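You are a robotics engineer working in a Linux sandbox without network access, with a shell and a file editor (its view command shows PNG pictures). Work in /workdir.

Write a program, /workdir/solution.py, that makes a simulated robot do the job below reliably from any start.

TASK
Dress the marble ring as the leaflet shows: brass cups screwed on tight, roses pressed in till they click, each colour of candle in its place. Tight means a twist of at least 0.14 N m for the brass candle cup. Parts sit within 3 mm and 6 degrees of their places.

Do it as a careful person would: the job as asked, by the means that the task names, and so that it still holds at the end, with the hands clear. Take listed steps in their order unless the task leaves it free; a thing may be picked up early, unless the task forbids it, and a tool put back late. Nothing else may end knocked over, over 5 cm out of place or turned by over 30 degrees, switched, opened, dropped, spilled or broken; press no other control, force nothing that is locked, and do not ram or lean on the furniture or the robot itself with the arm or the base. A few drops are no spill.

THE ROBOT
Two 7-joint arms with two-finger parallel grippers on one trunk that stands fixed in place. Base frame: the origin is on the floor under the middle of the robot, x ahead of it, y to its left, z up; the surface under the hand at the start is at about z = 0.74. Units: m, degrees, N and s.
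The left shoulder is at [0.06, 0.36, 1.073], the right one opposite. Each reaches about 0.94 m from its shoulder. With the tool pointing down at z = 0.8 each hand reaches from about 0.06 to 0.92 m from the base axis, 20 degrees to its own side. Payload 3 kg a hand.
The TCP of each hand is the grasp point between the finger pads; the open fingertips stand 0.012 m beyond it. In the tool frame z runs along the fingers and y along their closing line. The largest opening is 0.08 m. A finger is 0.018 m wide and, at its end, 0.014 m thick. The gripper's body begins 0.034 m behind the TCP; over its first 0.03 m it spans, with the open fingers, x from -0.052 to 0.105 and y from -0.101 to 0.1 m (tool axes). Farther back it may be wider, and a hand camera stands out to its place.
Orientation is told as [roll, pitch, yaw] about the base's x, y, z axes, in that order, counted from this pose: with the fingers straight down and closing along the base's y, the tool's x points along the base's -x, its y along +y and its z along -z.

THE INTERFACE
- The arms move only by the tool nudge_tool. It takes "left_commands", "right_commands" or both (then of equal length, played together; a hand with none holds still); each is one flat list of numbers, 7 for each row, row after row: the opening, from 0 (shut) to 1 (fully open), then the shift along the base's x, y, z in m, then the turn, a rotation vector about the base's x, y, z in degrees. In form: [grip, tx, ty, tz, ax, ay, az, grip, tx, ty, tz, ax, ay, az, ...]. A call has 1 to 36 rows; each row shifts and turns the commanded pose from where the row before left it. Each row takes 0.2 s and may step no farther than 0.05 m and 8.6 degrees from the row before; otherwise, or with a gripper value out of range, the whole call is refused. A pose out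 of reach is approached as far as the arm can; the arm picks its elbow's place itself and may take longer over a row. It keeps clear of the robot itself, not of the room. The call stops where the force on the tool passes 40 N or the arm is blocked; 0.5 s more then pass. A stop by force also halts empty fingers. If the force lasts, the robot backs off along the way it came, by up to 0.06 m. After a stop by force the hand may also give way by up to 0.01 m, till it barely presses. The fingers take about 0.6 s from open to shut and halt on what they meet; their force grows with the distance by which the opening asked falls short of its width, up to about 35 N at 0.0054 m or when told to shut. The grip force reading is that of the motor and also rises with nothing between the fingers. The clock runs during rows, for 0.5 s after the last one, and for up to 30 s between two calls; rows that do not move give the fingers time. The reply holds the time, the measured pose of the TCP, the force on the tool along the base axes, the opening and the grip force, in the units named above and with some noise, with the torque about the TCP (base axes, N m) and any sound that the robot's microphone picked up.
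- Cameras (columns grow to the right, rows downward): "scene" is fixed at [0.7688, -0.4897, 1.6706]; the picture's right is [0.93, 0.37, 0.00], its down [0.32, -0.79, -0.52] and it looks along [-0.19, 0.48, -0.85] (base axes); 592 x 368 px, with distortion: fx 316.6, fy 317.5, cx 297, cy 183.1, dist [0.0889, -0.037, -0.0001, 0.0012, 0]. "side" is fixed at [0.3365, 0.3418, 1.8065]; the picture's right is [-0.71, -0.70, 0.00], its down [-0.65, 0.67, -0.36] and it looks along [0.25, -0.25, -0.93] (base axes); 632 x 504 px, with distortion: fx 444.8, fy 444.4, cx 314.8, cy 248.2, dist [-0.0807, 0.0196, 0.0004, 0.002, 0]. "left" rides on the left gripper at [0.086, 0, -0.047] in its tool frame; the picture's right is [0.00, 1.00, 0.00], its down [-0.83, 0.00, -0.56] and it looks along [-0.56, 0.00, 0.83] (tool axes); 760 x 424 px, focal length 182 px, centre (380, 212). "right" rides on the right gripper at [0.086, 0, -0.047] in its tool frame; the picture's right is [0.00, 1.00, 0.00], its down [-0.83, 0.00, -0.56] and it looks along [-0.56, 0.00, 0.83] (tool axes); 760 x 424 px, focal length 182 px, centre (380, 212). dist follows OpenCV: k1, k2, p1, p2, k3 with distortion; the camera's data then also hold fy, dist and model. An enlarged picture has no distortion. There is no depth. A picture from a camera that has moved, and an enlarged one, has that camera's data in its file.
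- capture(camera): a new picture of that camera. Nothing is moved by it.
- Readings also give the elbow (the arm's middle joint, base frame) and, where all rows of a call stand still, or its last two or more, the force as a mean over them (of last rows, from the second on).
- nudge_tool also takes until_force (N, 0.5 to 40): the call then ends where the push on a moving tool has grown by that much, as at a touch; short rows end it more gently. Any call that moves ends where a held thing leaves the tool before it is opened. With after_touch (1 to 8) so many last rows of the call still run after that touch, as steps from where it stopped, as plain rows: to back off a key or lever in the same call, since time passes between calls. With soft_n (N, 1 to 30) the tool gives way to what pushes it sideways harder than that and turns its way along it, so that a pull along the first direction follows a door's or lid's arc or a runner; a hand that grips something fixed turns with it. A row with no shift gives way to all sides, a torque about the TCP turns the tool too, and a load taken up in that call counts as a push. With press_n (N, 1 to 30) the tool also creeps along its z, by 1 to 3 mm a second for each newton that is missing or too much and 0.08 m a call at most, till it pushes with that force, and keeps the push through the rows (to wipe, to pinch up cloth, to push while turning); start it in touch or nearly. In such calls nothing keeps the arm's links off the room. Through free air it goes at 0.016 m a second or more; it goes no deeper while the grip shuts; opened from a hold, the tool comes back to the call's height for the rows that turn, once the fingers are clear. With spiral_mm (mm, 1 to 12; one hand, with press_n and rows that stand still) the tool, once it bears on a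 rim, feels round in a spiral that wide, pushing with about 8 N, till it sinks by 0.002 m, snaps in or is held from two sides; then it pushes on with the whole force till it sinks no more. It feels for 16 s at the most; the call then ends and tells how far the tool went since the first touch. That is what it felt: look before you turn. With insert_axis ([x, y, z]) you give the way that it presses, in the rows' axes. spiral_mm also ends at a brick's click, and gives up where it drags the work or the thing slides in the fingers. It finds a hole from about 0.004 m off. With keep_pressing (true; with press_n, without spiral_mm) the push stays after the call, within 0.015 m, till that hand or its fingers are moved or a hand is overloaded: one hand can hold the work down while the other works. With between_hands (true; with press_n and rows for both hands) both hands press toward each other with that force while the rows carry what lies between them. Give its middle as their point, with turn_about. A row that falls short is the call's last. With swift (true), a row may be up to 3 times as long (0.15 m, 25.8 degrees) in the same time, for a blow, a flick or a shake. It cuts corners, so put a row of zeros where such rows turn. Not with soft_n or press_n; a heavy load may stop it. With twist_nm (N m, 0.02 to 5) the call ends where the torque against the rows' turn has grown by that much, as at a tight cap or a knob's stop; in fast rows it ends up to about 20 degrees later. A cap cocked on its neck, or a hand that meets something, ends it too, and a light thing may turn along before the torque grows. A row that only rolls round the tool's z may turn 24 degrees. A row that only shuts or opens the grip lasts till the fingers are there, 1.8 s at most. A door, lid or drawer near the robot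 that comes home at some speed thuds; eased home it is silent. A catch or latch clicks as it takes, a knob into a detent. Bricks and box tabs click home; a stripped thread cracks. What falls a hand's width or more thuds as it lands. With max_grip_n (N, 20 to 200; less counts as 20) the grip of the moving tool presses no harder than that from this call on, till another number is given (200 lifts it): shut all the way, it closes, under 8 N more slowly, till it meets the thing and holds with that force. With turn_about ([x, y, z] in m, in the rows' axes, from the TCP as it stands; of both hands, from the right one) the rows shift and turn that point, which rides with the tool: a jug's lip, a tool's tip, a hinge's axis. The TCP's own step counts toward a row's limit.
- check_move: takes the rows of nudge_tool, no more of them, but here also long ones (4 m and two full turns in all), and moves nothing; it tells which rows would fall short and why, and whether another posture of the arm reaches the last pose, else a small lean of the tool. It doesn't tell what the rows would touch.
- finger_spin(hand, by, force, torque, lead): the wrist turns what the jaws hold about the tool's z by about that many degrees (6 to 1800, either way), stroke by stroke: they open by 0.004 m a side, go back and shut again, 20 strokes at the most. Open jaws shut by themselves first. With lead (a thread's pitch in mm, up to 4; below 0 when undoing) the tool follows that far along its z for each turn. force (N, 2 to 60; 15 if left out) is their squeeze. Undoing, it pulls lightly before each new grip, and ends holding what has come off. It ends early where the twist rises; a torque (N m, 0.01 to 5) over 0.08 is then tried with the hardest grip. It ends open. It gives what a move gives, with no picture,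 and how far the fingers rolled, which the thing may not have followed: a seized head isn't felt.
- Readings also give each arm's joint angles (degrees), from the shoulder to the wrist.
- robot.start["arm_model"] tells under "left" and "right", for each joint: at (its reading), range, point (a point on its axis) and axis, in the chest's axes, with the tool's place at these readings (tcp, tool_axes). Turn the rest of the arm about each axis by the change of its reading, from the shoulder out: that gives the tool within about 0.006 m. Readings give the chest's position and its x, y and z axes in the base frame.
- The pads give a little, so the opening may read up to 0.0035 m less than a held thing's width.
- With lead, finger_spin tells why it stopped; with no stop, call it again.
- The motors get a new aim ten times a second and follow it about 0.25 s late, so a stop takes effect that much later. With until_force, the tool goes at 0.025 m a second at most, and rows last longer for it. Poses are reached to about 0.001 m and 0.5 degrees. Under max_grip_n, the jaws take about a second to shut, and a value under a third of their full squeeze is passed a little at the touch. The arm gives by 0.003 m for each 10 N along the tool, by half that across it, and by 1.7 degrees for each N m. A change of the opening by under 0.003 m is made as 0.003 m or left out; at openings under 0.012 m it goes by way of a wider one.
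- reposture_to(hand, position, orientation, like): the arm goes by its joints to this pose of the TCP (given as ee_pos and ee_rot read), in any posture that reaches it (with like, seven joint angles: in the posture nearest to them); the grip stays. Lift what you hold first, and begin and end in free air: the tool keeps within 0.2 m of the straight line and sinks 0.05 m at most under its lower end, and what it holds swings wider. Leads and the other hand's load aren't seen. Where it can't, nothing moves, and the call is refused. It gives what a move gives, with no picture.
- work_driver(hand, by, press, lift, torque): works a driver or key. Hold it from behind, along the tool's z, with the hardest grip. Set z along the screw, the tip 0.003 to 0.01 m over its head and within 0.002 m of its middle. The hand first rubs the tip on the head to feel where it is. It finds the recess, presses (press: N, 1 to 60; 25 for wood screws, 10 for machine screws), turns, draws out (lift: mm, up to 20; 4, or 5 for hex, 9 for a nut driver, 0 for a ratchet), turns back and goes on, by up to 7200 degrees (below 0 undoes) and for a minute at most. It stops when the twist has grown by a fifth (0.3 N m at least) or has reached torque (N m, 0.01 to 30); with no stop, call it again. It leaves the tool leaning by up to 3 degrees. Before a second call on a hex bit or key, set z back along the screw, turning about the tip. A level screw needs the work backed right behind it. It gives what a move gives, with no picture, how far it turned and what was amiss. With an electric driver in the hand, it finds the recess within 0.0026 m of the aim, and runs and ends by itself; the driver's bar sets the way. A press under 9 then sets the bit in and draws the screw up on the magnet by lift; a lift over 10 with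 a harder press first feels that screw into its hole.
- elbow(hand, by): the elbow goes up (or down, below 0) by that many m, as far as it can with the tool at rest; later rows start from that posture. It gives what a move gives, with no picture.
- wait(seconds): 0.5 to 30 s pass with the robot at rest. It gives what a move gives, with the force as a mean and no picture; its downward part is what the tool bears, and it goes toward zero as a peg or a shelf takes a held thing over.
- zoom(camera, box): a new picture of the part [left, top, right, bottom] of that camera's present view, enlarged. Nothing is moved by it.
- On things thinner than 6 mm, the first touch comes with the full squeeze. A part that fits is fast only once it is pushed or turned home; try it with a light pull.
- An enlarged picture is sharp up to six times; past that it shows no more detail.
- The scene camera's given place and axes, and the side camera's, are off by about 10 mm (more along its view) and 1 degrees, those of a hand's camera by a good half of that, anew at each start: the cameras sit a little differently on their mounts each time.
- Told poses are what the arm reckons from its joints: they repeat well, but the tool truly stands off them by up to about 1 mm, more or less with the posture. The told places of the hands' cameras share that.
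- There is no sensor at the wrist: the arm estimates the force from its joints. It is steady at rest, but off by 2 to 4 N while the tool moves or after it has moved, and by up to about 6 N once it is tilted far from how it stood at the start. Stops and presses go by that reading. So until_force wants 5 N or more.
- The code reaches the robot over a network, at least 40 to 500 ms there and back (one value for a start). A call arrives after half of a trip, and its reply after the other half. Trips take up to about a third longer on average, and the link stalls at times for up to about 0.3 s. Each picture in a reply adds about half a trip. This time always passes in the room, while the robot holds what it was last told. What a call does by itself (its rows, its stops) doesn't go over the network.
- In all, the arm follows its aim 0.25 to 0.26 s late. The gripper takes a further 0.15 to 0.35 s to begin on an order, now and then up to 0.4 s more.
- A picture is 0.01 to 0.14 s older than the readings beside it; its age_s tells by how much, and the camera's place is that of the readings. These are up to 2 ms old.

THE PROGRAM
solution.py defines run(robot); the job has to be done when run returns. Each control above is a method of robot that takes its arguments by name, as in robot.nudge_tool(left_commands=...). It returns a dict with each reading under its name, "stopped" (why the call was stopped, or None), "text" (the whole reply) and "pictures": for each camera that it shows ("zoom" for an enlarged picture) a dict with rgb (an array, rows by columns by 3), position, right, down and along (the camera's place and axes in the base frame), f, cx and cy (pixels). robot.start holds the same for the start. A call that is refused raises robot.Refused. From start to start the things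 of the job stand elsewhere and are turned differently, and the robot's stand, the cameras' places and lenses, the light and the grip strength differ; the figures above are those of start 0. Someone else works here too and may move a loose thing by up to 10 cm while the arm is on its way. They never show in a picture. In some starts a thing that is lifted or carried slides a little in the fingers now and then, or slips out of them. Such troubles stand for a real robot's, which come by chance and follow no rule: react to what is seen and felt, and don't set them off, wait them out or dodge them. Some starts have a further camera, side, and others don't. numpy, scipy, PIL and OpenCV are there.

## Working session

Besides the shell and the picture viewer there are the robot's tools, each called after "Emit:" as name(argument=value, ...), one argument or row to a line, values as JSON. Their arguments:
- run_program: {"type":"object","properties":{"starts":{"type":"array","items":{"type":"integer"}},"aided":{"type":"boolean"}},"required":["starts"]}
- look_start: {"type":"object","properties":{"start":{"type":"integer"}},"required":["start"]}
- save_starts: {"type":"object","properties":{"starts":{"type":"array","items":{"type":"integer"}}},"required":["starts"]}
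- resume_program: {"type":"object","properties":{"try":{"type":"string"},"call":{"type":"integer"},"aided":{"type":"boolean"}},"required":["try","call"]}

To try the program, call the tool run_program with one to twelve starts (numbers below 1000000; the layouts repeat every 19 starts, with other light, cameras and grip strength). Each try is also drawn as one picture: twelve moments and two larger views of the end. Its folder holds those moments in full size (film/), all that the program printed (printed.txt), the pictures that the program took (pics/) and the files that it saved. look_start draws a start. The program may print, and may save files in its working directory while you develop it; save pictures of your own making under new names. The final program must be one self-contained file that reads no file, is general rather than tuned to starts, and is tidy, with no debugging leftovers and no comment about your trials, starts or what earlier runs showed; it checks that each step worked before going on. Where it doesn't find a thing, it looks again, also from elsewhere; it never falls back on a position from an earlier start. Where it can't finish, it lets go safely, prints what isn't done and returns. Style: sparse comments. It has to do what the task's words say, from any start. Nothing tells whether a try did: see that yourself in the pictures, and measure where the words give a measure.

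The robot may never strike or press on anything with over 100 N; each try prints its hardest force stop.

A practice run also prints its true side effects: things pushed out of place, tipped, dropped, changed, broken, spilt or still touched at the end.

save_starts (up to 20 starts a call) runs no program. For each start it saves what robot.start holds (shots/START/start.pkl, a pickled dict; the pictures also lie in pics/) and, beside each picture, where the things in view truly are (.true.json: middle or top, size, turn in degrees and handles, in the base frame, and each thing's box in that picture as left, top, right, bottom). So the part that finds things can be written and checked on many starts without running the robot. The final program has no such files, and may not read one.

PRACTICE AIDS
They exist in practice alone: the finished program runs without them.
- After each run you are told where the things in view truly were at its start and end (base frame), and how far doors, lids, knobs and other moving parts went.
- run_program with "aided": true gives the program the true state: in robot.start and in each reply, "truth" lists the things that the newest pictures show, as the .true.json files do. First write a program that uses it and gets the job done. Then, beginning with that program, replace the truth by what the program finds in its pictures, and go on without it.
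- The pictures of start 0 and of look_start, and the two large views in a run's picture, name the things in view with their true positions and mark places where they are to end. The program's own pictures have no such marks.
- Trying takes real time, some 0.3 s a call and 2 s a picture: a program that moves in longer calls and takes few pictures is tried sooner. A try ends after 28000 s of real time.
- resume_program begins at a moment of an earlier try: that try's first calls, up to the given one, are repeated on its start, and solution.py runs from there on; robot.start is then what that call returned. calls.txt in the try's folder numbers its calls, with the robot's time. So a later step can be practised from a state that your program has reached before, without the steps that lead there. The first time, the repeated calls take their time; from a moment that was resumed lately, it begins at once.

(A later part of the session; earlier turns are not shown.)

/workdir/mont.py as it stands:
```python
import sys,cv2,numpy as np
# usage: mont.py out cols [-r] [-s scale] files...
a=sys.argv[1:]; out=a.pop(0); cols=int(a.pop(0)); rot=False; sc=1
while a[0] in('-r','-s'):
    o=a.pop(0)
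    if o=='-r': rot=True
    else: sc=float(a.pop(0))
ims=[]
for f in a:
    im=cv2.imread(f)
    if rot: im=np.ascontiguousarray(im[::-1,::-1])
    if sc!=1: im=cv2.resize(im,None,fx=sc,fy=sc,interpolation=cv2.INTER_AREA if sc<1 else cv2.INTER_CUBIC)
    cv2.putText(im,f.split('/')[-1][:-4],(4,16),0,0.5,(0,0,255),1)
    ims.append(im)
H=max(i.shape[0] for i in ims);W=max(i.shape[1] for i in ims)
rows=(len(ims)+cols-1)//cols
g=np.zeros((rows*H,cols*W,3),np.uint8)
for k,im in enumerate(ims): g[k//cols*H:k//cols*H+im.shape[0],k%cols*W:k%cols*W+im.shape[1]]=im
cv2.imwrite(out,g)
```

View /workdir/v/a.jpg

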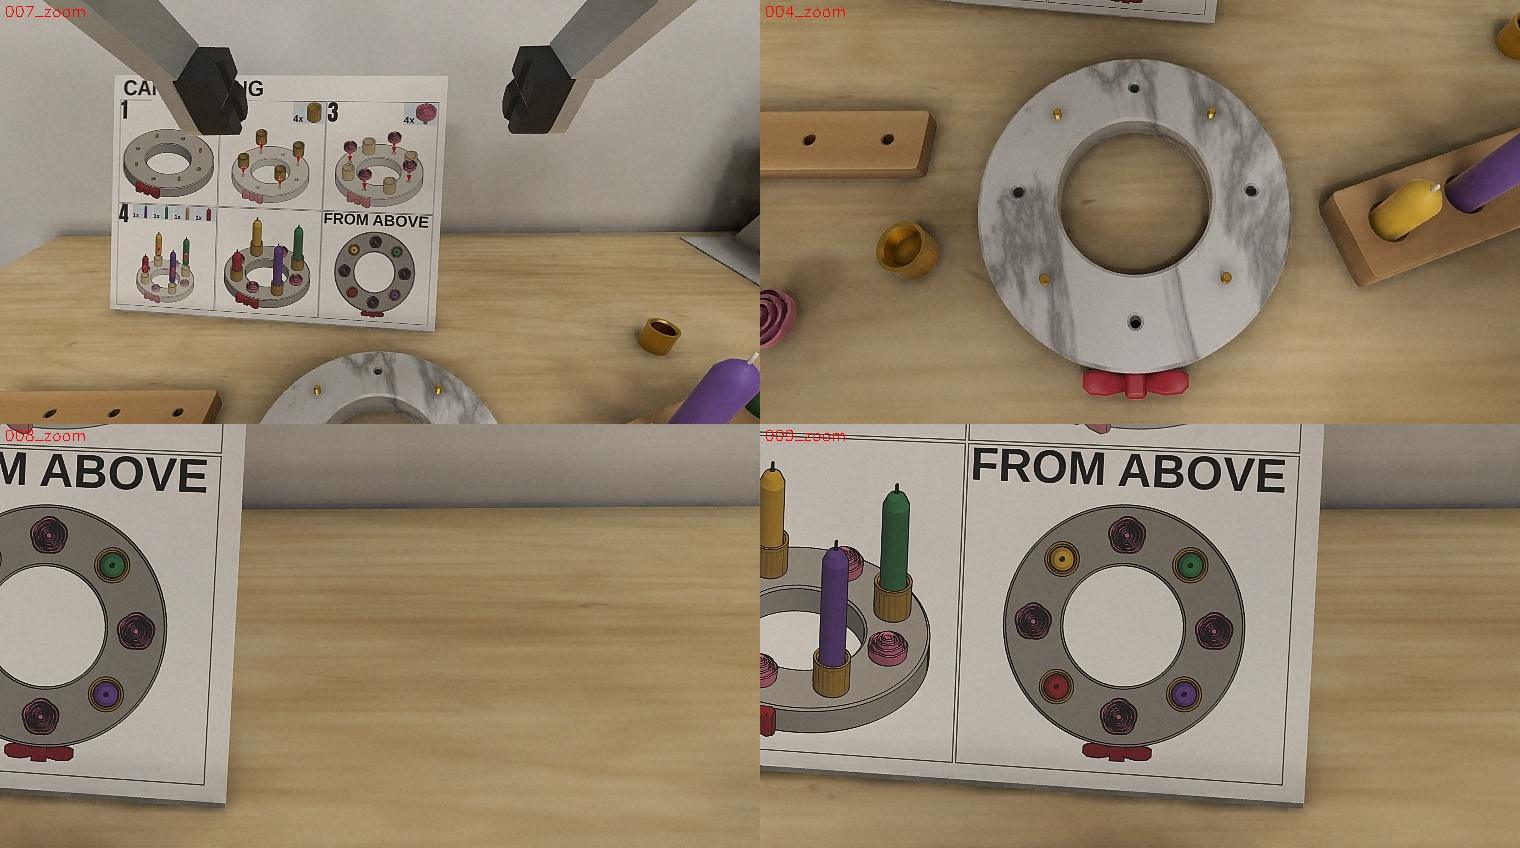

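View /workdir/v/b.jpg

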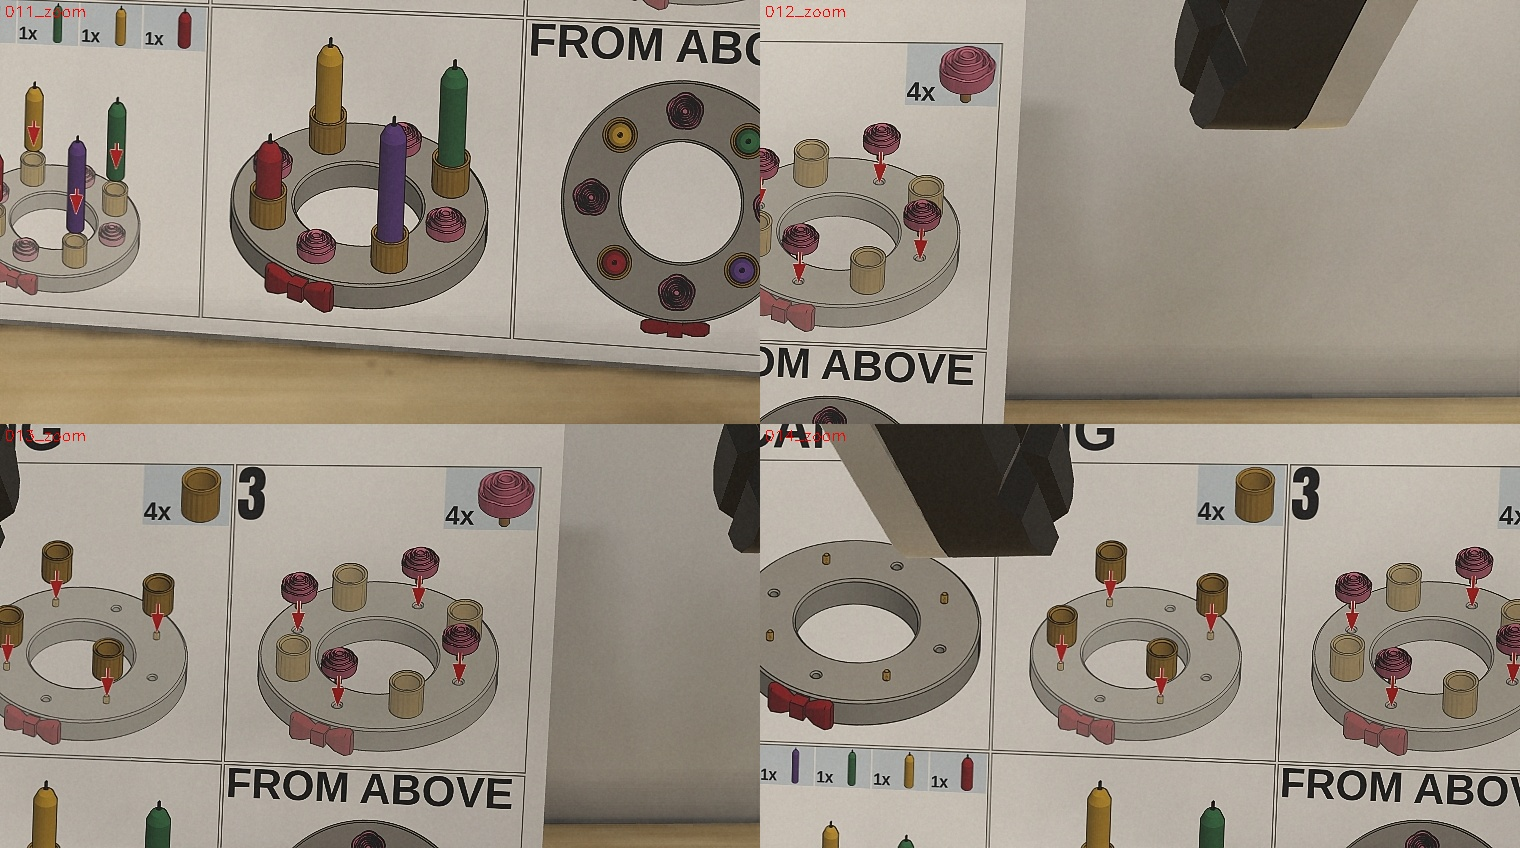

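View /workdir/v/c.jpg

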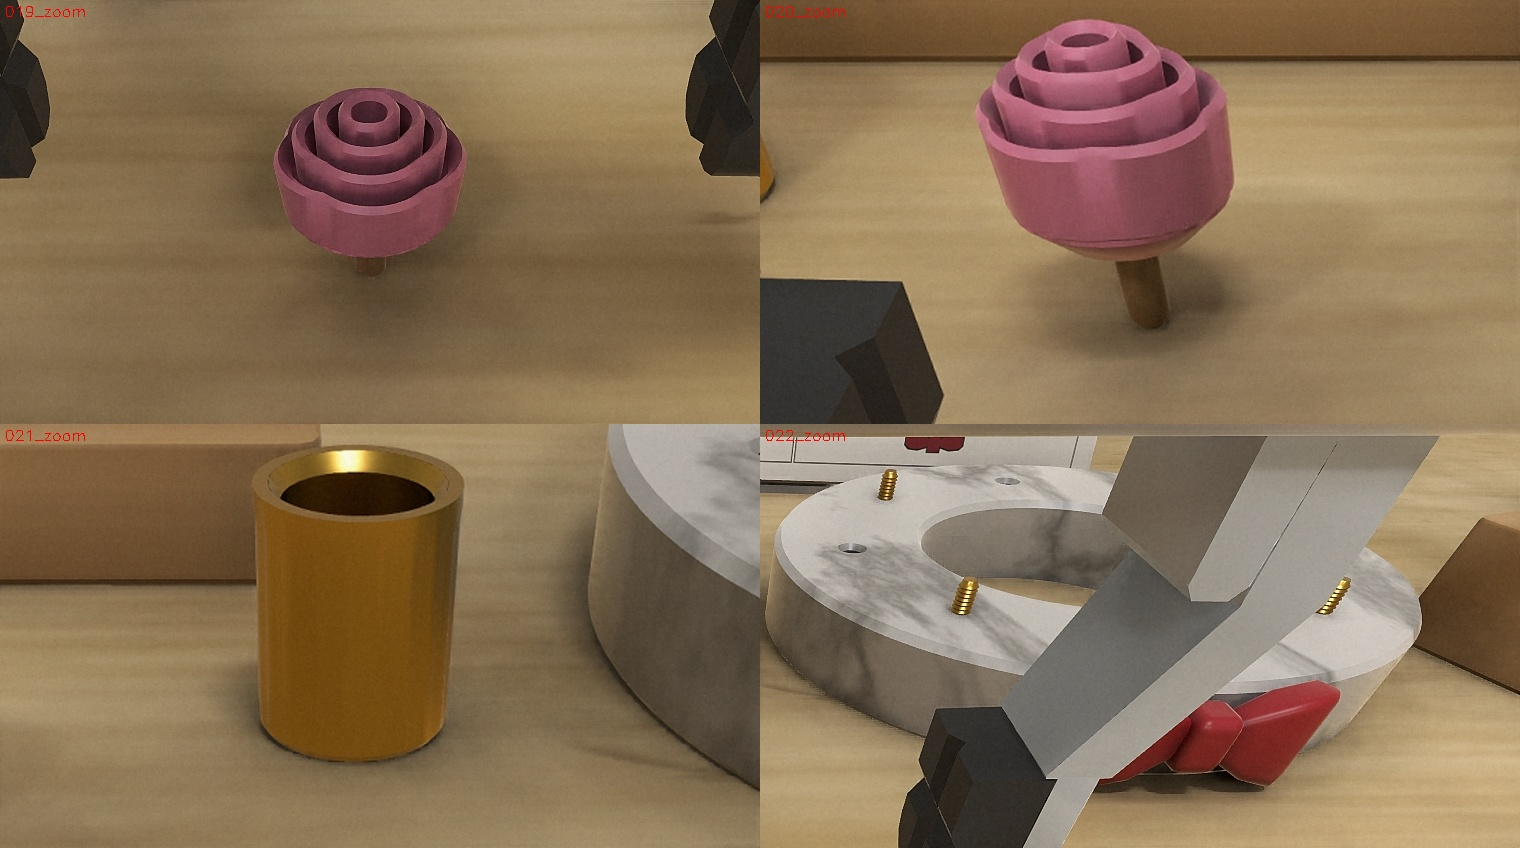

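```bash
cd /workdir; cat > mounts.py <<'E'
import pickle,numpy as np
from scipy.spatial.transform import Rotation as Rot
R0=np.diag([-1,1,-1.])
for s in range(19):
    st=pickle.load(open(f'shots/{s}/start.pkl','rb'))
    o=''
    for h in['left','right']:
        c=st['pictures'][h]; R=Rot.from_euler('xyz',st[h+'_ee_rot'],degrees=True).as_matrix()@R0
        p=R.T@(c['position']-np.array(st[h+'_ee_pos'])); a=R.T@c['along']; r=R.T@c['right']
        o+=f"{h} {np.round(p,3)} al {np.round(a,2)} r {np.round(r,2)} f {c['f']} {c['rgb'].shape[:2]} {'dist' in c} | "
    print(s,o, list(st['pictures']))
E
python3 mounts.py
cat > solution.py <<'E'
import numpy as np, cv2, pickle
from scipy.spatial.transform import Rotation as Rot
R0=np.diag([-1,1,-1.])
def pose(r,h): return np.array(r[h+'_ee_pos']), Rot.from_euler('xyz',r[h+'_ee_rot'],degrees=True)
def go(robot, hand, cur, p, e=(0,0,0), grip=1.0):
    p0,q0=pose(cur,hand)
    d=np.array(p)-p0
    rv=(Rot.from_euler('xyz',e,degrees=True)*q0.inv()).as_rotvec(degrees=True)
    n=int(max(np.ceil(np.linalg.norm(d)/0.04),np.ceil(np.linalg.norm(rv)/8),1))
    rows=[]
    for i in range(n): rows+= [grip,*(d/n),*(np.array(rv)/n)]
    r=robot.nudge_tool(**{hand+'_commands':[float(x) for x in rows]})
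    print(r['stopped'],r[hand+'_ee_pos'],r[hand+'_ee_rot'],r[hand+'_joint angles'],r['left joints allow a turn about the tool\'s z of'] if hand=='left' else '')
    return r
def proj(c,p):
    d=np.array(p)-c['position']
    return np.array([c['cx']+c['f']*d@c['right']/(d@c['along']), c['cy']+c['f']*d@c['down']/(d@c['along'])])
def run(robot):
    r=robot.start
    r=go(robot,'right',r,[0.45,-0.30,1.05])
    r=go(robot,'right',r,[0.45,-0.25,1.05],(0,-56,90))
    log=[]
    for yaw in (0,-90,-45,90):
        r=go(robot,'left',r,[0.45,0.15,1.0],(0,0,yaw))
        c=robot.capture(camera='right')['pictures']['right']
        u=proj(c,[0.45,0.15,1.08]);w=110
        z=robot.zoom(camera='right',box=[int(u[0]-w),int(u[1]-w*0.56),int(u[0]+w),int(u[1]+w*0.56)])
        log.append((r,z))
    pickle.dump(log,open('hand.pkl','wb'))
    for p in ([0.85,0.36,0.79],[0.87,0.36,0.79],[0.89,0.36,0.79],[0.87,0.36,0.9],[0.89,0.36,0.9]):
        p0,q0=pose(r,'left')
        print(p,robot.check_move(left_commands=[1,*map(float,np.array(p)-p0),0,0,-90])['text'])
E
```

```text
0 left [ 0.086 -0.    -0.046] al [-0.56 -0.    0.83] r [-0.  1. -0.] f 182.5 (424, 760) False | right [ 0.086 -0.    -0.048] al [-0.56 -0.    0.83] r [0. 1. 0.] f 182.5 (424, 760) False |  ['scene', 'right', 'left', 'side']
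1 left [ 0.085  0.    -0.046] al [-0.56  0.    0.83] r [-0.  1. -0.] f 182.5 (424, 760) False | right [ 0.086 -0.    -0.048] al [-0.56  0.    0.83] r [0. 1. 0.] f 182.5 (424, 760) False |  ['scene', 'right', 'left', 'side']
2 left [ 0.085 -0.    -0.047] al [-0.56  0.    0.83] r [ 0.  1. -0.] f 182.5 (424, 760) False | right [ 0.086  0.    -0.048] al [-0.56  0.    0.83] r [ 0.  1. -0.] f 182.5 (424, 760) False |  ['scene', 'right', 'left', 'side']
3 left [ 0.086 -0.    -0.047] al [-0.56  0.    0.83] r [ 0.  1. -0.] f 182.5 (424, 760) False | right [ 0.086  0.    -0.047] al [-0.56  0.    0.83] r [-0.  1. -0.] f 182.5 (424, 760) False |  ['scene', 'right', 'left', 'side']
4 left [ 0.086 -0.    -0.047] al [-0.56  0.    0.83] r [ 0.  1. -0.] f 182.5 (424, 760) False | right [ 0.086 -0.    -0.048] al [-0.56 -0.    0.83] r [0. 1. 0.] f 182.5 (424, 760) False |  ['scene', 'right', 'left', 'side']
5 left [ 0.086 -0.    -0.046] al [-0.56 -0.    0.83] r [0. 1. 0.] f 182.5 (424, 760) False | right [ 0.086  0.    -0.048] al [-0.56 -0.    0.83] r [-0.  1.  0.] f 182.5 (424, 760) False |  ['scene', 'right', 'left', 'side']
6 left [ 0.086 -0.    -0.046] al [-0.56 -0.    0.83] r [-0.  1.  0.] f 182.5 (424, 760) False | right [ 0.086  0.    -0.048] al [-0.56 -0.    0.83] r [-0.  1.  0.] f 182.5 (424, 760) False |  ['scene', 'right', 'left', 'side']
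7 left [ 0.086 -0.    -0.047] al [-0.56  0.    0.83] r [0. 1. 0.] f 182.5 (424, 760) False | right [ 0.086  0.    -0.048] al [-0.56  0.    0.83] r [0. 1. 0.] f 182.5 (424, 760) False |  ['scene', 'right', 'left', 'side']
8 left [ 0.086  0.    -0.047] al [-0.56  0.    0.83] r [ 0.  1. -0.] f 182.5 (424, 760) False | right [ 0.086 -0.    -0.048] al [-0.56  0.    0.83] r [ 0.  1. -0.] f 182.5 (424, 760) False |  ['scene', 'right', 'left', 'side']
9 left [ 0.086  0.    -0.047] al [-0.56  0.    0.83] r [ 0.  1. -0.] f 182.5 (424, 760) False | right [ 0.085 -0.    -0.047] al [-0.56  0.    0.83] r [ 0.  1. -0.] f 182.5 (424, 760) False |  ['scene', 'right', 'left', 'side']
10 left [ 0.086  0.    -0.047] al [-0.56  0.    0.83] r [ 0.  1. -0.] f 182.5 (424, 760) False | right [ 0.085  0.    -0.048] al [-0.56  0.    0.83] r [ 0.  1. -0.] f 182.5 (424, 760) False |  ['scene', 'right', 'left', 'side']
11 left [ 0.086  0.    -0.046] al [-0.56  0.    0.83] r [ 0.  1. -0.] f 182.5 (424, 760) False | right [ 0.086 -0.    -0.048] al [-0.56  0.    0.83] r [ 0.  1. -0.] f 182.5 (424, 760) False |  ['scene', 'right', 'left', 'side']
12 left [ 0.086  0.    -0.046] al [-0.56 -0.    0.83] r [-0.  1.  0.] f 182.5 (424, 760) False | right [ 0.086 -0.    -0.048] al [-0.56 -0.    0.83] r [0. 1. 0.] f 182.5 (424, 760) False |  ['scene', 'right', 'left', 'side']
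13 left [ 0.086  0.    -0.047] al [-0.56 -0.    0.83] r [-0.  1.  0.] f 182.5 (424, 760) False | right [ 0.086  0.    -0.048] al [-0.56 -0.    0.83] r [0. 1. 0.] f 182.5 (424, 760) False |  ['scene', 'right', 'left', 'side']
14 left [ 0.086  0.    -0.047] al [-0.56 -0.    0.83] r [-0.  1.  0.] f 182.5 (424, 760) False | right [ 0.086  0.    -0.048] al [-0.56 -0.    0.83] r [-0.  1.  0.] f 182.5 (424, 760) False |  ['scene', 'right', 'left', 'side']
15 left [ 0.086 -0.    -0.046] al [-0.56 -0.    0.83] r [-0.  1. -0.] f 182.5 (424, 760) False | right [ 0.086  0.    -0.048] al [-0.56  0.    0.83] r [-0.  1. -0.] f 182.5 (424, 760) False |  ['scene', 'right', 'left', 'side']
16 left [ 0.086  0.    -0.046] al [-0.56  0.    0.83] r [ 0.  1. -0.] f 182.5 (424, 760) False | right [ 0.085  0.    -0.048] al [-0.56  0.    0.83] r [ 0.  1. -0.] f 182.5 (424, 760) False |  ['scene', 'right', 'left', 'side']
17 left [ 0.086 -0.    -0.047] al [-0.56  0.    0.83] r [ 0.  1. -0.] f 182.5 (424, 760) False | right [ 0.086  0.001 -0.048] al [-0.56  0.    0.83] r [ 0.  1. -0.] f 182.5 (424, 760) False |  ['scene', 'right', 'left', 'side']
18 left [ 0.086  0.    -0.047] al [-0.56 -0.    0.83] r [-0.  1.  0.] f 182.5 (424, 760) False | right [ 0.086  0.    -0.048] al [-0.56 -0.    0.83] r [-0.  1.  0.] f 182.5 (424, 760) False |  ['scene', 'right', 'left', 'side']
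```

Emit:
run_program(
  starts=[0],
)

```text
start 0: the program ran to its end; ended at 19 s after 19 calls; force stops 0; side effects: none; picture: runs/004_start0/film.png
truly, at the start (base frame, m): red dinner candle middle [0.488, -0.057, 0.776], turned -133.0 degrees; yellow dinner candle middle [0.666, -0.12, 0.796], turned -72.0 degrees; green dinner candle middle [0.717, -0.28, 0.806], turned -72.0 degrees; purple dinner candle middle [0.683, -0.173, 0.816], turned -72.0 degrees; brass candle cup middle [0.654, 0.186, 0.755], turned 174.0 degrees; brass candle cup middle [0.657, 0.341, 0.755], turned -123.0 degrees; brass candle cup middle [0.649, -0.386, 0.755], turned -143.0 degrees; brass candle cup middle [0.818, -0.275, 0.755], turned 80.0 degrees; pink wax rose middle [0.721, 0.507, 0.757], turned 48.0 degrees; pink wax rose middle [0.659, 0.434, 0.757], turned 80.0 degrees; pink wax rose middle [0.502, 0.197, 0.757], turned 166.0 degrees; pink wax rose middle [0.615, 0.26, 0.757], turned -11.0 degrees; candle block middle [0.692, -0.2, 0.757], turned -72.0 degrees; rose rack middle [0.73, 0.3, 0.75], turned -90.0 degrees; yellow wax cake wedge middle [0.625, -0.465, 0.763], turned 110.0 degrees; marble ring middle [0.684, 0.04, 0.756], turned -90.0 degrees
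truly, at the end (base frame, m): red dinner candle middle [0.488, -0.057, 0.776], turned -133.0 degrees; yellow dinner candle middle [0.666, -0.12, 0.796], turned -72.0 degrees; green dinner candle middle [0.717, -0.28, 0.806], turned -72.0 degrees; purple dinner candle middle [0.683, -0.173, 0.816], turned -72.0 degrees; brass candle cup middle [0.654, 0.186, 0.755], turned 174.0 degrees; brass candle cup middle [0.657, 0.341, 0.755], turned -123.0 degrees; brass candle cup middle [0.649, -0.386, 0.755], turned -143.0 degrees; brass candle cup middle [0.818, -0.275, 0.755], turned 80.0 degrees; pink wax rose middle [0.721, 0.507, 0.757], turned 48.0 degrees; pink wax rose middle [0.659, 0.434, 0.757], turned 80.0 degrees; pink wax rose middle [0.502, 0.197, 0.757], turned 166.0 degrees; pink wax rose middle [0.615, 0.26, 0.757], turned -11.0 degrees; marble ring middle [0.684, 0.04, 0.756], turned -90.0 degrees; candle block middle [0.692, -0.2, 0.757], turned -72.0 degrees; yellow wax cake wedge middle [0.625, -0.465, 0.763], turned 110.0 degrees; rose rack middle [0.73, 0.3, 0.75], turned -90.0 degrees
None [0.4506, -0.2998, 1.0496] [0.1, -0.1, 0.0] [8.0, -25.5, 0.7, 148.1, 0.5, 57.3, 8.3] 
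None [0.4502, -0.2505, 1.0496] [-0.3, -55.9, 90.0] [56.9, -38.5, -58.7, 153.2, 31.8, 49.4, -107.5] 
None [0.4504, 0.1502, 0.9996] [0.1, -0.1, 0.0] [14.4, -12.8, 13.9, 143.9, 3.9, 48.6, 25.4] [240.0, -100.0]
None [0.4506, 0.1501, 0.9995] [-0.2, 0.1, -90.5] [23.6, -12.3, 4.6, 143.7, 1.3, 48.8, -63.2] [150.0, -190.0]
None [0.4501, 0.1503, 1.0005] [0.1, 0.1, -44.1] [18.8, -12.6, 9.5, 143.8, 2.6, 48.8, -17.8] [200.0, -140.0]
None [0.4502, 0.1504, 1.0002] [0.4, -0.2, 89.8] [4.0, -13.4, 24.1, 143.5, 7.1, 49.5, 112.6] [330.0, -10.0]
[0.85, 0.36, 0.79] every row is in reach
[0.87, 0.36, 0.79] left hand would fall short: row 1 (row 1: the arm is stretched; short by 0.008 m and 1.0 degrees; no clear posture reaches the last pose from here; it does with the tool turned by [21.0, -21.0, 0.0] degrees about the base axes)
[0.89, 0.36, 0.79] left hand would fall short: row 1 (row 1: the arm is stretched; short by 0.031 m and 5.0 degrees; no clear posture reaches the last pose from here; it does with the tool turned by [0.0, -30.0, 0.0] degrees about the base axes)
[0.87, 0.36, 0.9] left hand would fall short: row 1 (row 1: the arm is stretched; short by 0.003 m and 1.0 degrees; no clear posture reaches the last pose from here; it does with the tool turned by [21.0, -21.0, 0.0] degrees about the base axes)
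[0.89, 0.36, 0.9] left hand would fall short: row 1 (row 1: the arm is stretched; short by 0.026 m and 5.0 degrees; no clear posture reaches the last pose from here; it does with the tool turned by [0.0, -30.0, 0.0] degrees about the base axes)
```

```bash
cd /workdir; ls runs/004_start0 runs/004_start0/pics; python3 mont.py v/a.jpg 2 -r runs/004_start0/pics/*zoom.png
```

```text
runs/004_start0:
calls.txt
film
film.png
hand.pkl
pics
printed.txt
solution.py

runs/004_start0/pics:
000_left.json
000_left.png
000_right.json
000_right.png
000_scene.json
000_scene.png
000_side.json
000_side.png
005_right.json
005_right.png
006_zoom.json
006_zoom.png
008_right.json
008_right.png
009_zoom.json
009_zoom.png
012_right.json
012_right.png
013_zoom.json
013_zoom.png
015_right.json
015_right.png
016_zoom.json
016_zoom.png
```

View /workdir/v/a.jpg

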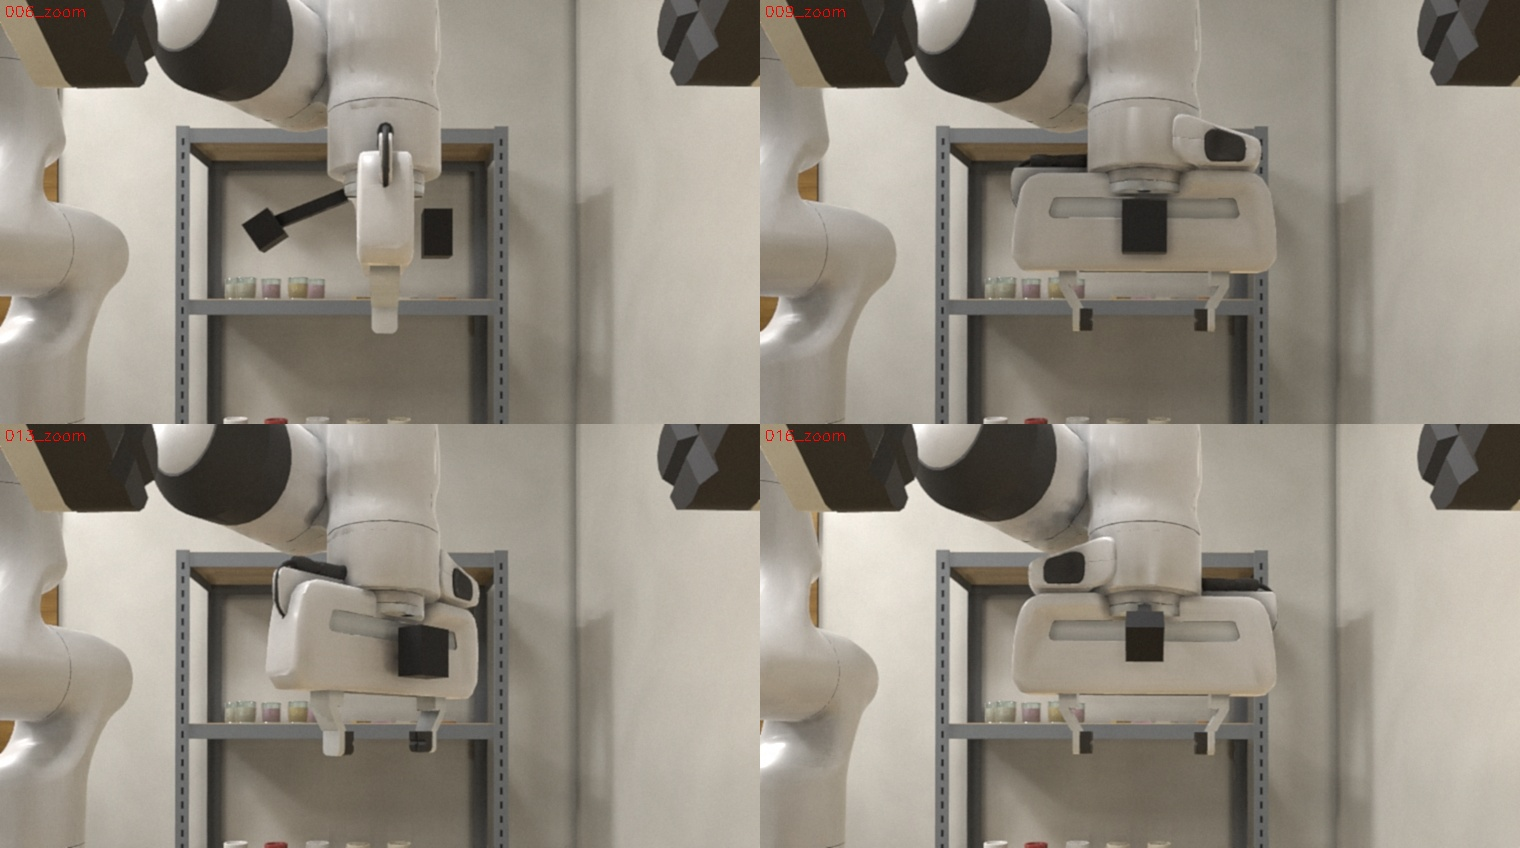

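```bash
cd /workdir; mkdir -p src; cat > src/base0.py <<'E'
import numpy as np, cv2, pickle
from scipy.spatial.transform import Rotation as Rot
DOWN=np.diag([-1.,1.,-1.])
def ori(yaw=0,pitch=0):
    return Rot.from_euler('yz',[pitch,yaw],degrees=True).as_matrix()@DOWN
class Arm:
    def __init__(s,robot,side):
        s.robot=robot; s.side=side; s.r=robot.start; s.grip=min(1.0,s.r[side+'_opening']/0.08)
        s.sync()
    @property
    def p(s): return np.array(s.r[s.side+'_ee_pos'])
    @property
    def R(s): return Rot.from_euler('xyz',s.r[s.side+'_ee_rot'],degrees=True).as_matrix()@DOWN
    def sync(s): s.cp,s.cR=s.p,s.R
    def rows(s,rows,show=True,**kw):
        s.r=s.robot.nudge_tool(**{s.side+'_commands':[float(x) for r in rows for x in r]},**kw)
        if show: s.show()
        return s.r
    def show(s,tag=''):
        r=s.r;h=s.side
        extra=[l for l in r['text'].split('\n') if not l.startswith(('time_s','left','right','chest'))]
        print(tag,'t',r['time_s'],r[h+'_ee_pos'],r[h+'_ee_rot'],'F',r[h+'_ft_force'],'T',r[h+'_torque'],'o',r[h+'_opening'],r[h+'_grasp_force'],r['stopped'],extra)
    def move(s,p=None,R=None,grip=None,step=0.04,hold=0,show=True,**kw):
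        p=s.cp if p is None else np.array(p,float); R=s.cR if R is None else R
        if grip is not None: s.grip=grip
        d=p-s.cp; rv=Rot.from_matrix(R@s.cR.T).as_rotvec(degrees=True)
        n=int(max(np.ceil(np.linalg.norm(d)/step),np.ceil(np.linalg.norm(rv)/8),1))
        s.rows([[s.grip,*(d/n),*(rv/n)]]*n+[[s.grip,0,0,0,0,0,0]]*hold,show=show,**kw)
        s.cp,s.cR=p,R
        if s.r['stopped']: s.sync()
        return s.r
    def cam(s):
        R=s.R; c=s.p+R@[0.086,0,-0.047]
        return c,R@[0,1,0],R@[-0.827,0,-0.562],R@[-0.562,0,0.827]
    def look(s,pts,margin=0.0):
        c,r,d,a=s.cam(); q=np.atleast_2d(pts)-c
        u=380+182.5*q@r/(q@a); v=212+182.5*q@d/(q@a); m=182.5*margin/(q@a)
        box=[max(0,(u-m).min()),max(0,(v-m).min()),min(760,(u+m).max()),min(424,(v+m).max())]
        z=s.robot.zoom(camera=s.side,box=[int(round(x)) for x in box])
        v=dict(z['pictures']['zoom']); v.update(side=s.side,p=s.p,R=s.R,q=s.r[s.side+'_joint angles'],keys=list(z.keys()),opening=s.r[s.side+'_opening'])
        return v
    def capture(s):
        z=s.robot.capture(camera=s.side)
        v=dict(z['pictures'][s.side]); v.update(side=s.side,p=s.p,R=s.R,q=s.r[s.side+'_joint angles'],keys=list(z.keys()),opening=s.r[s.side+'_opening'])
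        return v
def things(robot,name): return [np.array(t['centre']) for t in robot.start['truth'] if name in t['name']]
E
cat > src/exp1.py <<'E'
def run(robot):
    L,Rr=Arm(robot,'left'),Arm(robot,'right')
    ring=things(robot,'rack')[0]+[-0.04,-0.26,0.012]
    log=[]
    a=np.radians(np.arange(0,360,30)); circ=ring+0.095*np.c_[np.cos(a),np.sin(a),0*a]
    for arm,other,sg in((L,Rr,1),(Rr,L,-1)):
        other.move([0.4,-0.45*sg,1.05],ori())
        for yaw,pitch,h,back in [(0,0,0.25,0.1),(0,25,0.22,0.06),(0,-20,0.2,0.17),(-60*sg,0,0.2,0.08),(-120*sg,0,0.2,0.06),(-179*sg,0,0.2,0.06),(-90*sg,0,0.3,0.09),(45*sg,0,0.2,0.08)]:
            R=ori(yaw,pitch)
            if pitch>0: back=-0.0+0.02;h=0.24
            cam=ring+np.array([-back*np.cos(np.radians(yaw)),-back*np.sin(np.radians(yaw)),h])
            arm.move(cam-R@[0.086,0,-0.047],R,hold=2)
            print('   cmd err',np.round((arm.p-arm.cp)*1000,1),np.round(Rot.from_matrix(arm.R@arm.cR.T).as_rotvec(degrees=True),2))
            log.append(arm.look(circ))
        arm.move([0.4,0.3*sg,1.0],ori())
        for g in(1,0.4,0):
            arm.move(grip=g,hold=3); log.append(arm.look(arm.p,0.045))
        arm.move(grip=1)
    print(log[0]['keys'])
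    pickle.dump((ring,log),open('cal.pkl','wb'))
E
cat src/base0.py src/exp1.py > solution.py
```

```text
(no output)
```

Emit:
run_program(
  starts=[1,4],
  aided=true,
)

```text
start 1: the program ran to its end; ended at 96 s after 50 calls; force stops 0; side effects: none; picture: runs/005_start1/film.png
truly, at the start (base frame, m): red dinner candle middle [0.657, -0.206, 0.776], turned 136.0 degrees; yellow dinner candle middle [0.535, -0.163, 0.796], turned -94.0 degrees; green dinner candle middle [0.525, -0.331, 0.806], turned -94.0 degrees; purple dinner candle middle [0.532, -0.219, 0.816], turned -94.0 degrees; brass candle cup middle [0.395, 0.076, 0.755], turned 84.0 degrees; brass candle cup middle [0.433, 0.263, 0.755], turned -47.0 degrees; brass candle cup middle [0.424, 0.016, 0.755], turned 57.0 degrees; brass candle cup middle [0.759, -0.308, 0.755], turned -169.0 degrees; pink wax rose middle [0.526, 0.37, 0.757], turned 156.0 degrees; pink wax rose middle [0.736, 0.311, 0.757], turned 87.0 degrees; pink wax rose middle [0.425, 0.188, 0.757], turned 107.0 degrees; pink wax rose middle [0.655, 0.462, 0.757], turned 3.0 degrees; rose rack middle [0.63, 0.3, 0.75], turned -90.0 degrees; candle block middle [0.53, -0.247, 0.757], turned -94.0 degrees; cream centre candle middle [0.625, -0.46, 0.785], turned -90.0 degrees; marble ring middle [0.584, 0.04, 0.756], turned -90.0 degrees
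truly, at the end (base frame, m): red dinner candle middle [0.657, -0.206, 0.776], turned 136.0 degrees; yellow dinner candle middle [0.535, -0.163, 0.796], turned -94.0 degrees; green dinner candle middle [0.525, -0.331, 0.806], turned -94.0 degrees; purple dinner candle middle [0.532, -0.219, 0.816], turned -94.0 degrees; brass candle cup middle [0.395, 0.076, 0.755], turned 84.0 degrees; brass candle cup middle [0.433, 0.263, 0.755], turned -47.0 degrees; brass candle cup middle [0.424, 0.016, 0.755], turned 57.0 degrees; brass candle cup middle [0.759, -0.308, 0.755], turned -169.0 degrees; pink wax rose middle [0.526, 0.37, 0.757], turned 156.0 degrees; pink wax rose middle [0.736, 0.311, 0.757], turned 87.0 degrees; pink wax rose middle [0.425, 0.188, 0.757], turned 107.0 degrees; pink wax rose middle [0.655, 0.462, 0.757], turned 3.0 degrees; candle block middle [0.53, -0.247, 0.757], turned -94.0 degrees; yellow wax cake wedge middle [0.525, -0.465, 0.763], turned 110.0 degrees; cream centre candle middle [0.625, -0.46, 0.785], turned -90.0 degrees; pink wax cake wedge middle [0.52, -0.565, 0.763], turned 80.0 degrees
 -0.5, 0.9] T [0.08, -0.09, -0.09] o 0.08 0.0 None []
 t 38.8 [0.3991, 0.3005, 0.9992] [0.1, 0.1, 0.0] F [0.5, -0.8, 0.9] T [0.12, -0.11, -0.06] o 0.08 0.1 None []
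 t 42.1 [0.3991, 0.3005, 0.9992] [0.1, 0.1, 0.0] F [0.3, -0.6, 0.9] T [0.1, -0.13, -0.05] o 0.0317 0.0 None []
 t 45.1 [0.3991, 0.3005, 0.9992] [0.1, 0.1, 0.0] F [0.4, -0.7, 0.9] T [0.1, -0.12, -0.05] o 0.0 22.4 None []
 t 47.8 [0.3991, 0.3005, 0.9992] [0.1, 0.1, 0.0] F [0.3, -0.5, 0.8] T [0.08, -0.12, -0.05] o 0.08 0.1 None []
 t 49.6 [0.399, 0.45, 1.0498] [-0.2, 0.1, 0.0] F [1.6, 1.3, 0.7] T [-0.15, 0.15, 0.06] o 0.08 0.1 None []
 t 53.8 [0.5764, 0.0401, 0.9644] [-0.1, 0.0, 0.0] F [0.5, -0.7, 0.0] T [-0.05, 0.2, 0.12] o 0.08 0.0 None []
   cmd err [ 0.4  0.1 -0.6] [-0.1  0.   0. ]
 t 56.8 [0.6285, 0.04, 0.9225] [0.1, 24.9, -0.1] F [0.3, -1.2, -0.5] T [0.07, 0.17, -0.09] o 0.08 0.0 None []
   cmd err [ 0.4  0.  -0.6] [ 0.09 -0.1  -0.14]
 t 60.2 [0.5173, 0.0402, 0.9471] [0.0, -19.8, -0.2] F [1.5, -0.3, -0.8] T [0.04, 0.15, 0.25] o 0.08 0.1 None []
   cmd err [ 0.4  0.2 -0.1] [ 0.   0.2 -0.2]
 t 64.0 [0.5936, 0.045, 0.9143] [0.1, 0.1, 60.1] F [0.0, -0.3, 0.7] T [-0.02, 0.02, 0.12] o 0.08 0.1 None []
   cmd err [ 0.6 -0.2 -0.7] [-0.04  0.14  0.1 ]
 t 67.8 [0.577, 0.0627, 0.9148] [0.0, 0.3, 119.9] F [0.3, -0.7, -0.2] T [-0.07, 0.04, 0.02] o 0.08 0.0 None []
   cmd err [-0.   0.2 -0.2] [-0.26 -0.15 -0.1 ]
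 t 71.6 [0.5645, 0.0402, 0.9149] [0.0, 0.0, 179.3] F [0.5, 0.8, 0.3] T [-0.17, 0.08, 0.09] o 0.08 0.1 None []
   cmd err [ 0.5 -0.3 -0.1] [0.  0.  0.3]
 t 76.2 [0.5913, 0.035, 1.0141] [0.0, 0.1, 90.1] F [-0.6, 0.9, 0.9] T [-0.12, 0.04, 0.05] o 0.08 0.0 None []
   cmd err [ 1.3 -1.  -0.9] [-0.1 -0.   0.1]
 t 81.8 [0.5943, 0.0352, 0.9139] [-0.2, 0.2, -44.7] F [-0.1, -1.2, 0.5] T [0.09, 0.02, 0.06] o 0.08 0.1 None []
   cmd err [ 0.1 -0.6 -1.1] [-0.    0.28  0.3 ]
 t 85.6 [0.4005, -0.3006, 0.9988] [0.2, -0.1, 0.2] F [1.1, -0.2, -0.5] T [-0.08, 0.05, -0.01] o 0.08 0.0 None []
 t 87.4 [0.4005, -0.3005, 0.9986] [0.0, 0.1, 0.1] F [0.0, 0.1, -0.4] T [-0.02, -0.1, 0.09] o 0.08 0.1 None []
 t 90.5 [0.4005, -0.3004, 0.9986] [0.0, 0.1, 0.1] F [0.0, 0.2, -0.2] T [-0.03, -0.09, 0.09] o 0.0319 0.1 None []
 t 93.5 [0.4005, -0.3004, 0.9986] [0.0, 0.1, 0.1] F [0.0, -0.1, -0.4] T [-0.01, -0.1, 0.09] o 0.0 22.3 None []
 t 96.0 [0.4005, -0.3004, 0.9986] [0.0, 0.1, 0.1] F [-0.1, 0.1, -0.4] T [-0.02, -0.11, 0.09] o 0.08 0.1 None []
['stopped', 'text', '3.24 times; it has an f, cx and cy of its own', 'truth', 'pictures']

start 4: the program ran to its end; ended at 69 s after 50 calls; force stops 0; side effects: none; picture: runs/005_start4/film.png
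truly, at the start (base frame, m): red dinner candle middle [0.502, -0.199, 0.776], turned -143.0 degrees; yellow dinner candle middle [0.678, -0.175, 0.796], turned -103.0 degrees; green dinner candle middle [0.641, -0.339, 0.806], turned -103.0 degrees; purple dinner candle middle [0.666, -0.23, 0.816], turned -103.0 degrees; brass candle cup middle [0.701, 0.172, 0.755], turned -149.0 degrees; brass candle cup middle [0.514, 0.138, 0.755], turned -129.0 degrees; brass candle cup middle [0.465, -0.283, 0.755], turned 132.0 degrees; brass candle cup middle [0.791, -0.325, 0.755], turned -107.0 degrees; pink wax rose middle [0.562, 0.214, 0.757], turned -122.0 degrees; pink wax rose middle [0.38, 0.023, 0.757], turned 85.0 degrees; pink wax rose middle [0.448, 0.15, 0.757], turned 117.0 degrees; pink wax rose middle [0.74, 0.315, 0.757], turned 130.0 degrees; yellow wax cake wedge middle [0.525, -0.515, 0.763], turned 110.0 degrees; marble ring middle [0.584, -0.01, 0.756], turned -90.0 degrees; cream centre candle middle [0.625, -0.51, 0.785], turned -90.0 degrees; rose rack middle [0.63, 0.25, 0.75], turned -90.0 degrees
truly, at the end (base frame, m): red dinner candle middle [0.502, -0.199, 0.776], turned -143.0 degrees; yellow dinner candle middle [0.678, -0.175, 0.796], turned -103.0 degrees; green dinner candle middle [0.641, -0.339, 0.806], turned -103.0 degrees; purple dinner candle middle [0.666, -0.23, 0.816], turned -103.0 degrees; brass candle cup middle [0.701, 0.172, 0.755], turned -149.0 degrees; brass candle cup middle [0.514, 0.138, 0.755], turned -129.0 degrees; brass candle cup middle [0.465, -0.283, 0.755], turned 132.0 degrees; brass candle cup middle [0.791, -0.325, 0.755], turned -107.0 degrees; pink wax rose middle [0.562, 0.214, 0.757], turned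 -122.0 degrees; pink wax rose middle [0.38, 0.023, 0.757], turned 85.0 degrees; pink wax rose middle [0.448, 0.15, 0.757], turned 117.0 degrees; pink wax rose middle [0.74, 0.315, 0.757], turned 130.0 degrees; yellow wax cake wedge middle [0.525, -0.515, 0.763], turned 110.0 degrees; candle block middle [0.66, -0.257, 0.757], turned -103.0 degrees; cream centre candle middle [0.625, -0.51, 0.785], turned -90.0 degrees; pink wax cake wedge middle [0.52, -0.615, 0.763], turned 80.0 degrees
7.8 [0.3996, 0.3003, 0.9994] [0.2, 0.1, 0.0] F [-0.2, 0.0, -0.1] T [0.0, -0.05, -0.12] o 0.0799 0.0 None []
 t 29.9 [0.3996, 0.3003, 0.9994] [0.2, 0.1, 0.0] F [-0.2, 0.1, -0.1] T [-0.02, -0.05, -0.12] o 0.0322 0.1 None []
 t 31.9 [0.3996, 0.3003, 0.9994] [0.2, 0.1, 0.0] F [-0.1, 0.1, -0.1] T [-0.02, -0.04, -0.13] o 0.0 20.8 None []
 t 33.5 [0.3996, 0.3003, 0.9994] [0.2, 0.1, 0.0] F [-0.1, 0.0, -0.4] T [-0.02, -0.05, -0.12] o 0.0797 0.0 None []
 t 34.9 [0.3999, 0.4503, 1.049] [0.0, 0.1, -0.1] F [0.3, -0.7, -1.1] T [0.12, -0.16, -0.07] o 0.0797 0.1 None []
 t 38.5 [0.5752, -0.0101, 0.9653] [0.0, 0.0, -0.1] F [-1.1, -1.3, 0.4] T [0.22, -0.07, -0.1] o 0.0799 0.0 None []
   cmd err [-0.8 -0.1  0.3] [ 0.   0.  -0.1]
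 t 40.4 [0.6274, -0.0109, 0.9233] [-0.2, 25.0, 0.0] F [-0.8, -0.6, -0.1] T [0.2, -0.13, -0.19] o 0.0799 0.1 None []
   cmd err [-0.7 -0.9  0.2] [-0.18 -0.    0.08]
 t 42.8 [0.5163, -0.0103, 0.9469] [0.2, -20.0, 0.0] F [-0.8, -0.9, 0.1] T [0.12, -0.14, -0.14] o 0.0799 0.1 None []
   cmd err [-0.6 -0.3 -0.3] [ 0.19 -0.    0.07]
 t 45.5 [0.5928, -0.006, 0.9153] [0.1, -0.2, 60.0] F [-0.6, -0.2, -1.1] T [0.09, 0.0, -0.02] o 0.0799 0.0 None []
   cmd err [-0.2 -1.2  0.3] [ 0.22 -0.01  0.  ]
 t 48.3 [0.5767, 0.012, 0.9154] [-0.1, 0.1, 119.8] F [0.4, -0.3, 0.3] T [0.1, 0.03, -0.11] o 0.0799 0.0 None []
   cmd err [-0.3 -0.5  0.4] [-0.04 -0.14 -0.2 ]
 t 51.0 [0.5633, -0.0104, 0.9156] [0.0, -0.1, 179.1] F [-0.5, -0.8, -0.9] T [0.34, 0.11, 0.0] o 0.0799 0.1 None []
   cmd err [-0.7 -0.9  0.6] [0.  0.1 0.1]
 t 54.6 [0.5903, -0.0152, 1.0154] [0.0, -0.3, 90.0] F [-1.2, 0.2, 0.7] T [-0.06, -0.15, -0.17] o 0.0799 0.1 None []
   cmd err [ 0.3 -1.2  0.4] [ 0.3 -0.   0. ]
 t 59.1 [0.5932, -0.0157, 0.9148] [-0.1, 0.0, -45.1] F [-2.2, 0.5, -0.3] T [-0.04, -0.39, -0.14] o 0.0799 0.0 None []
   cmd err [-1.  -1.5 -0.2] [-0.07  0.07 -0.1 ]
 t 61.8 [0.3987, -0.3015, 0.999] [0.2, -0.1, 0.1] F [0.5, 0.0, 2.1] T [0.31, 0.07, -0.1] o 0.0799 0.1 None []
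 t 63.2 [0.3988, -0.3013, 0.999] [0.0, -0.1, 0.1] F [0.1, 0.2, 2.3] T [0.34, 0.01, -0.12] o 0.0799 0.0 None []
 t 65.5 [0.3988, -0.3013, 0.9991] [0.0, -0.1, 0.1] F [0.0, 0.3, 2.3] T [0.34, 0.0, -0.13] o 0.0317 0.0 None []
 t 67.5 [0.3988, -0.3013, 0.9991] [0.0, -0.1, 0.1] F [0.0, 0.3, 2.4] T [0.34, -0.01, -0.12] o 0.0 22.1 None []
 t 69.1 [0.3988, -0.3013, 0.9991] [0.0, -0.1, 0.1] F [0.1, 0.3, 2.4] T [0.33, -0.01, -0.12] o 0.0799 0.0 None []
['stopped', 'text', '3.26 times; it has an f, cx and cy of its own', 'truth', 'pictures']
```

```bash
cd /workdir; python3 mont.py v/a.jpg 4 -r -s 0.6 $(ls runs/005_start4/pics/*zoom.png | head -22)
```

```text
(no output)
```

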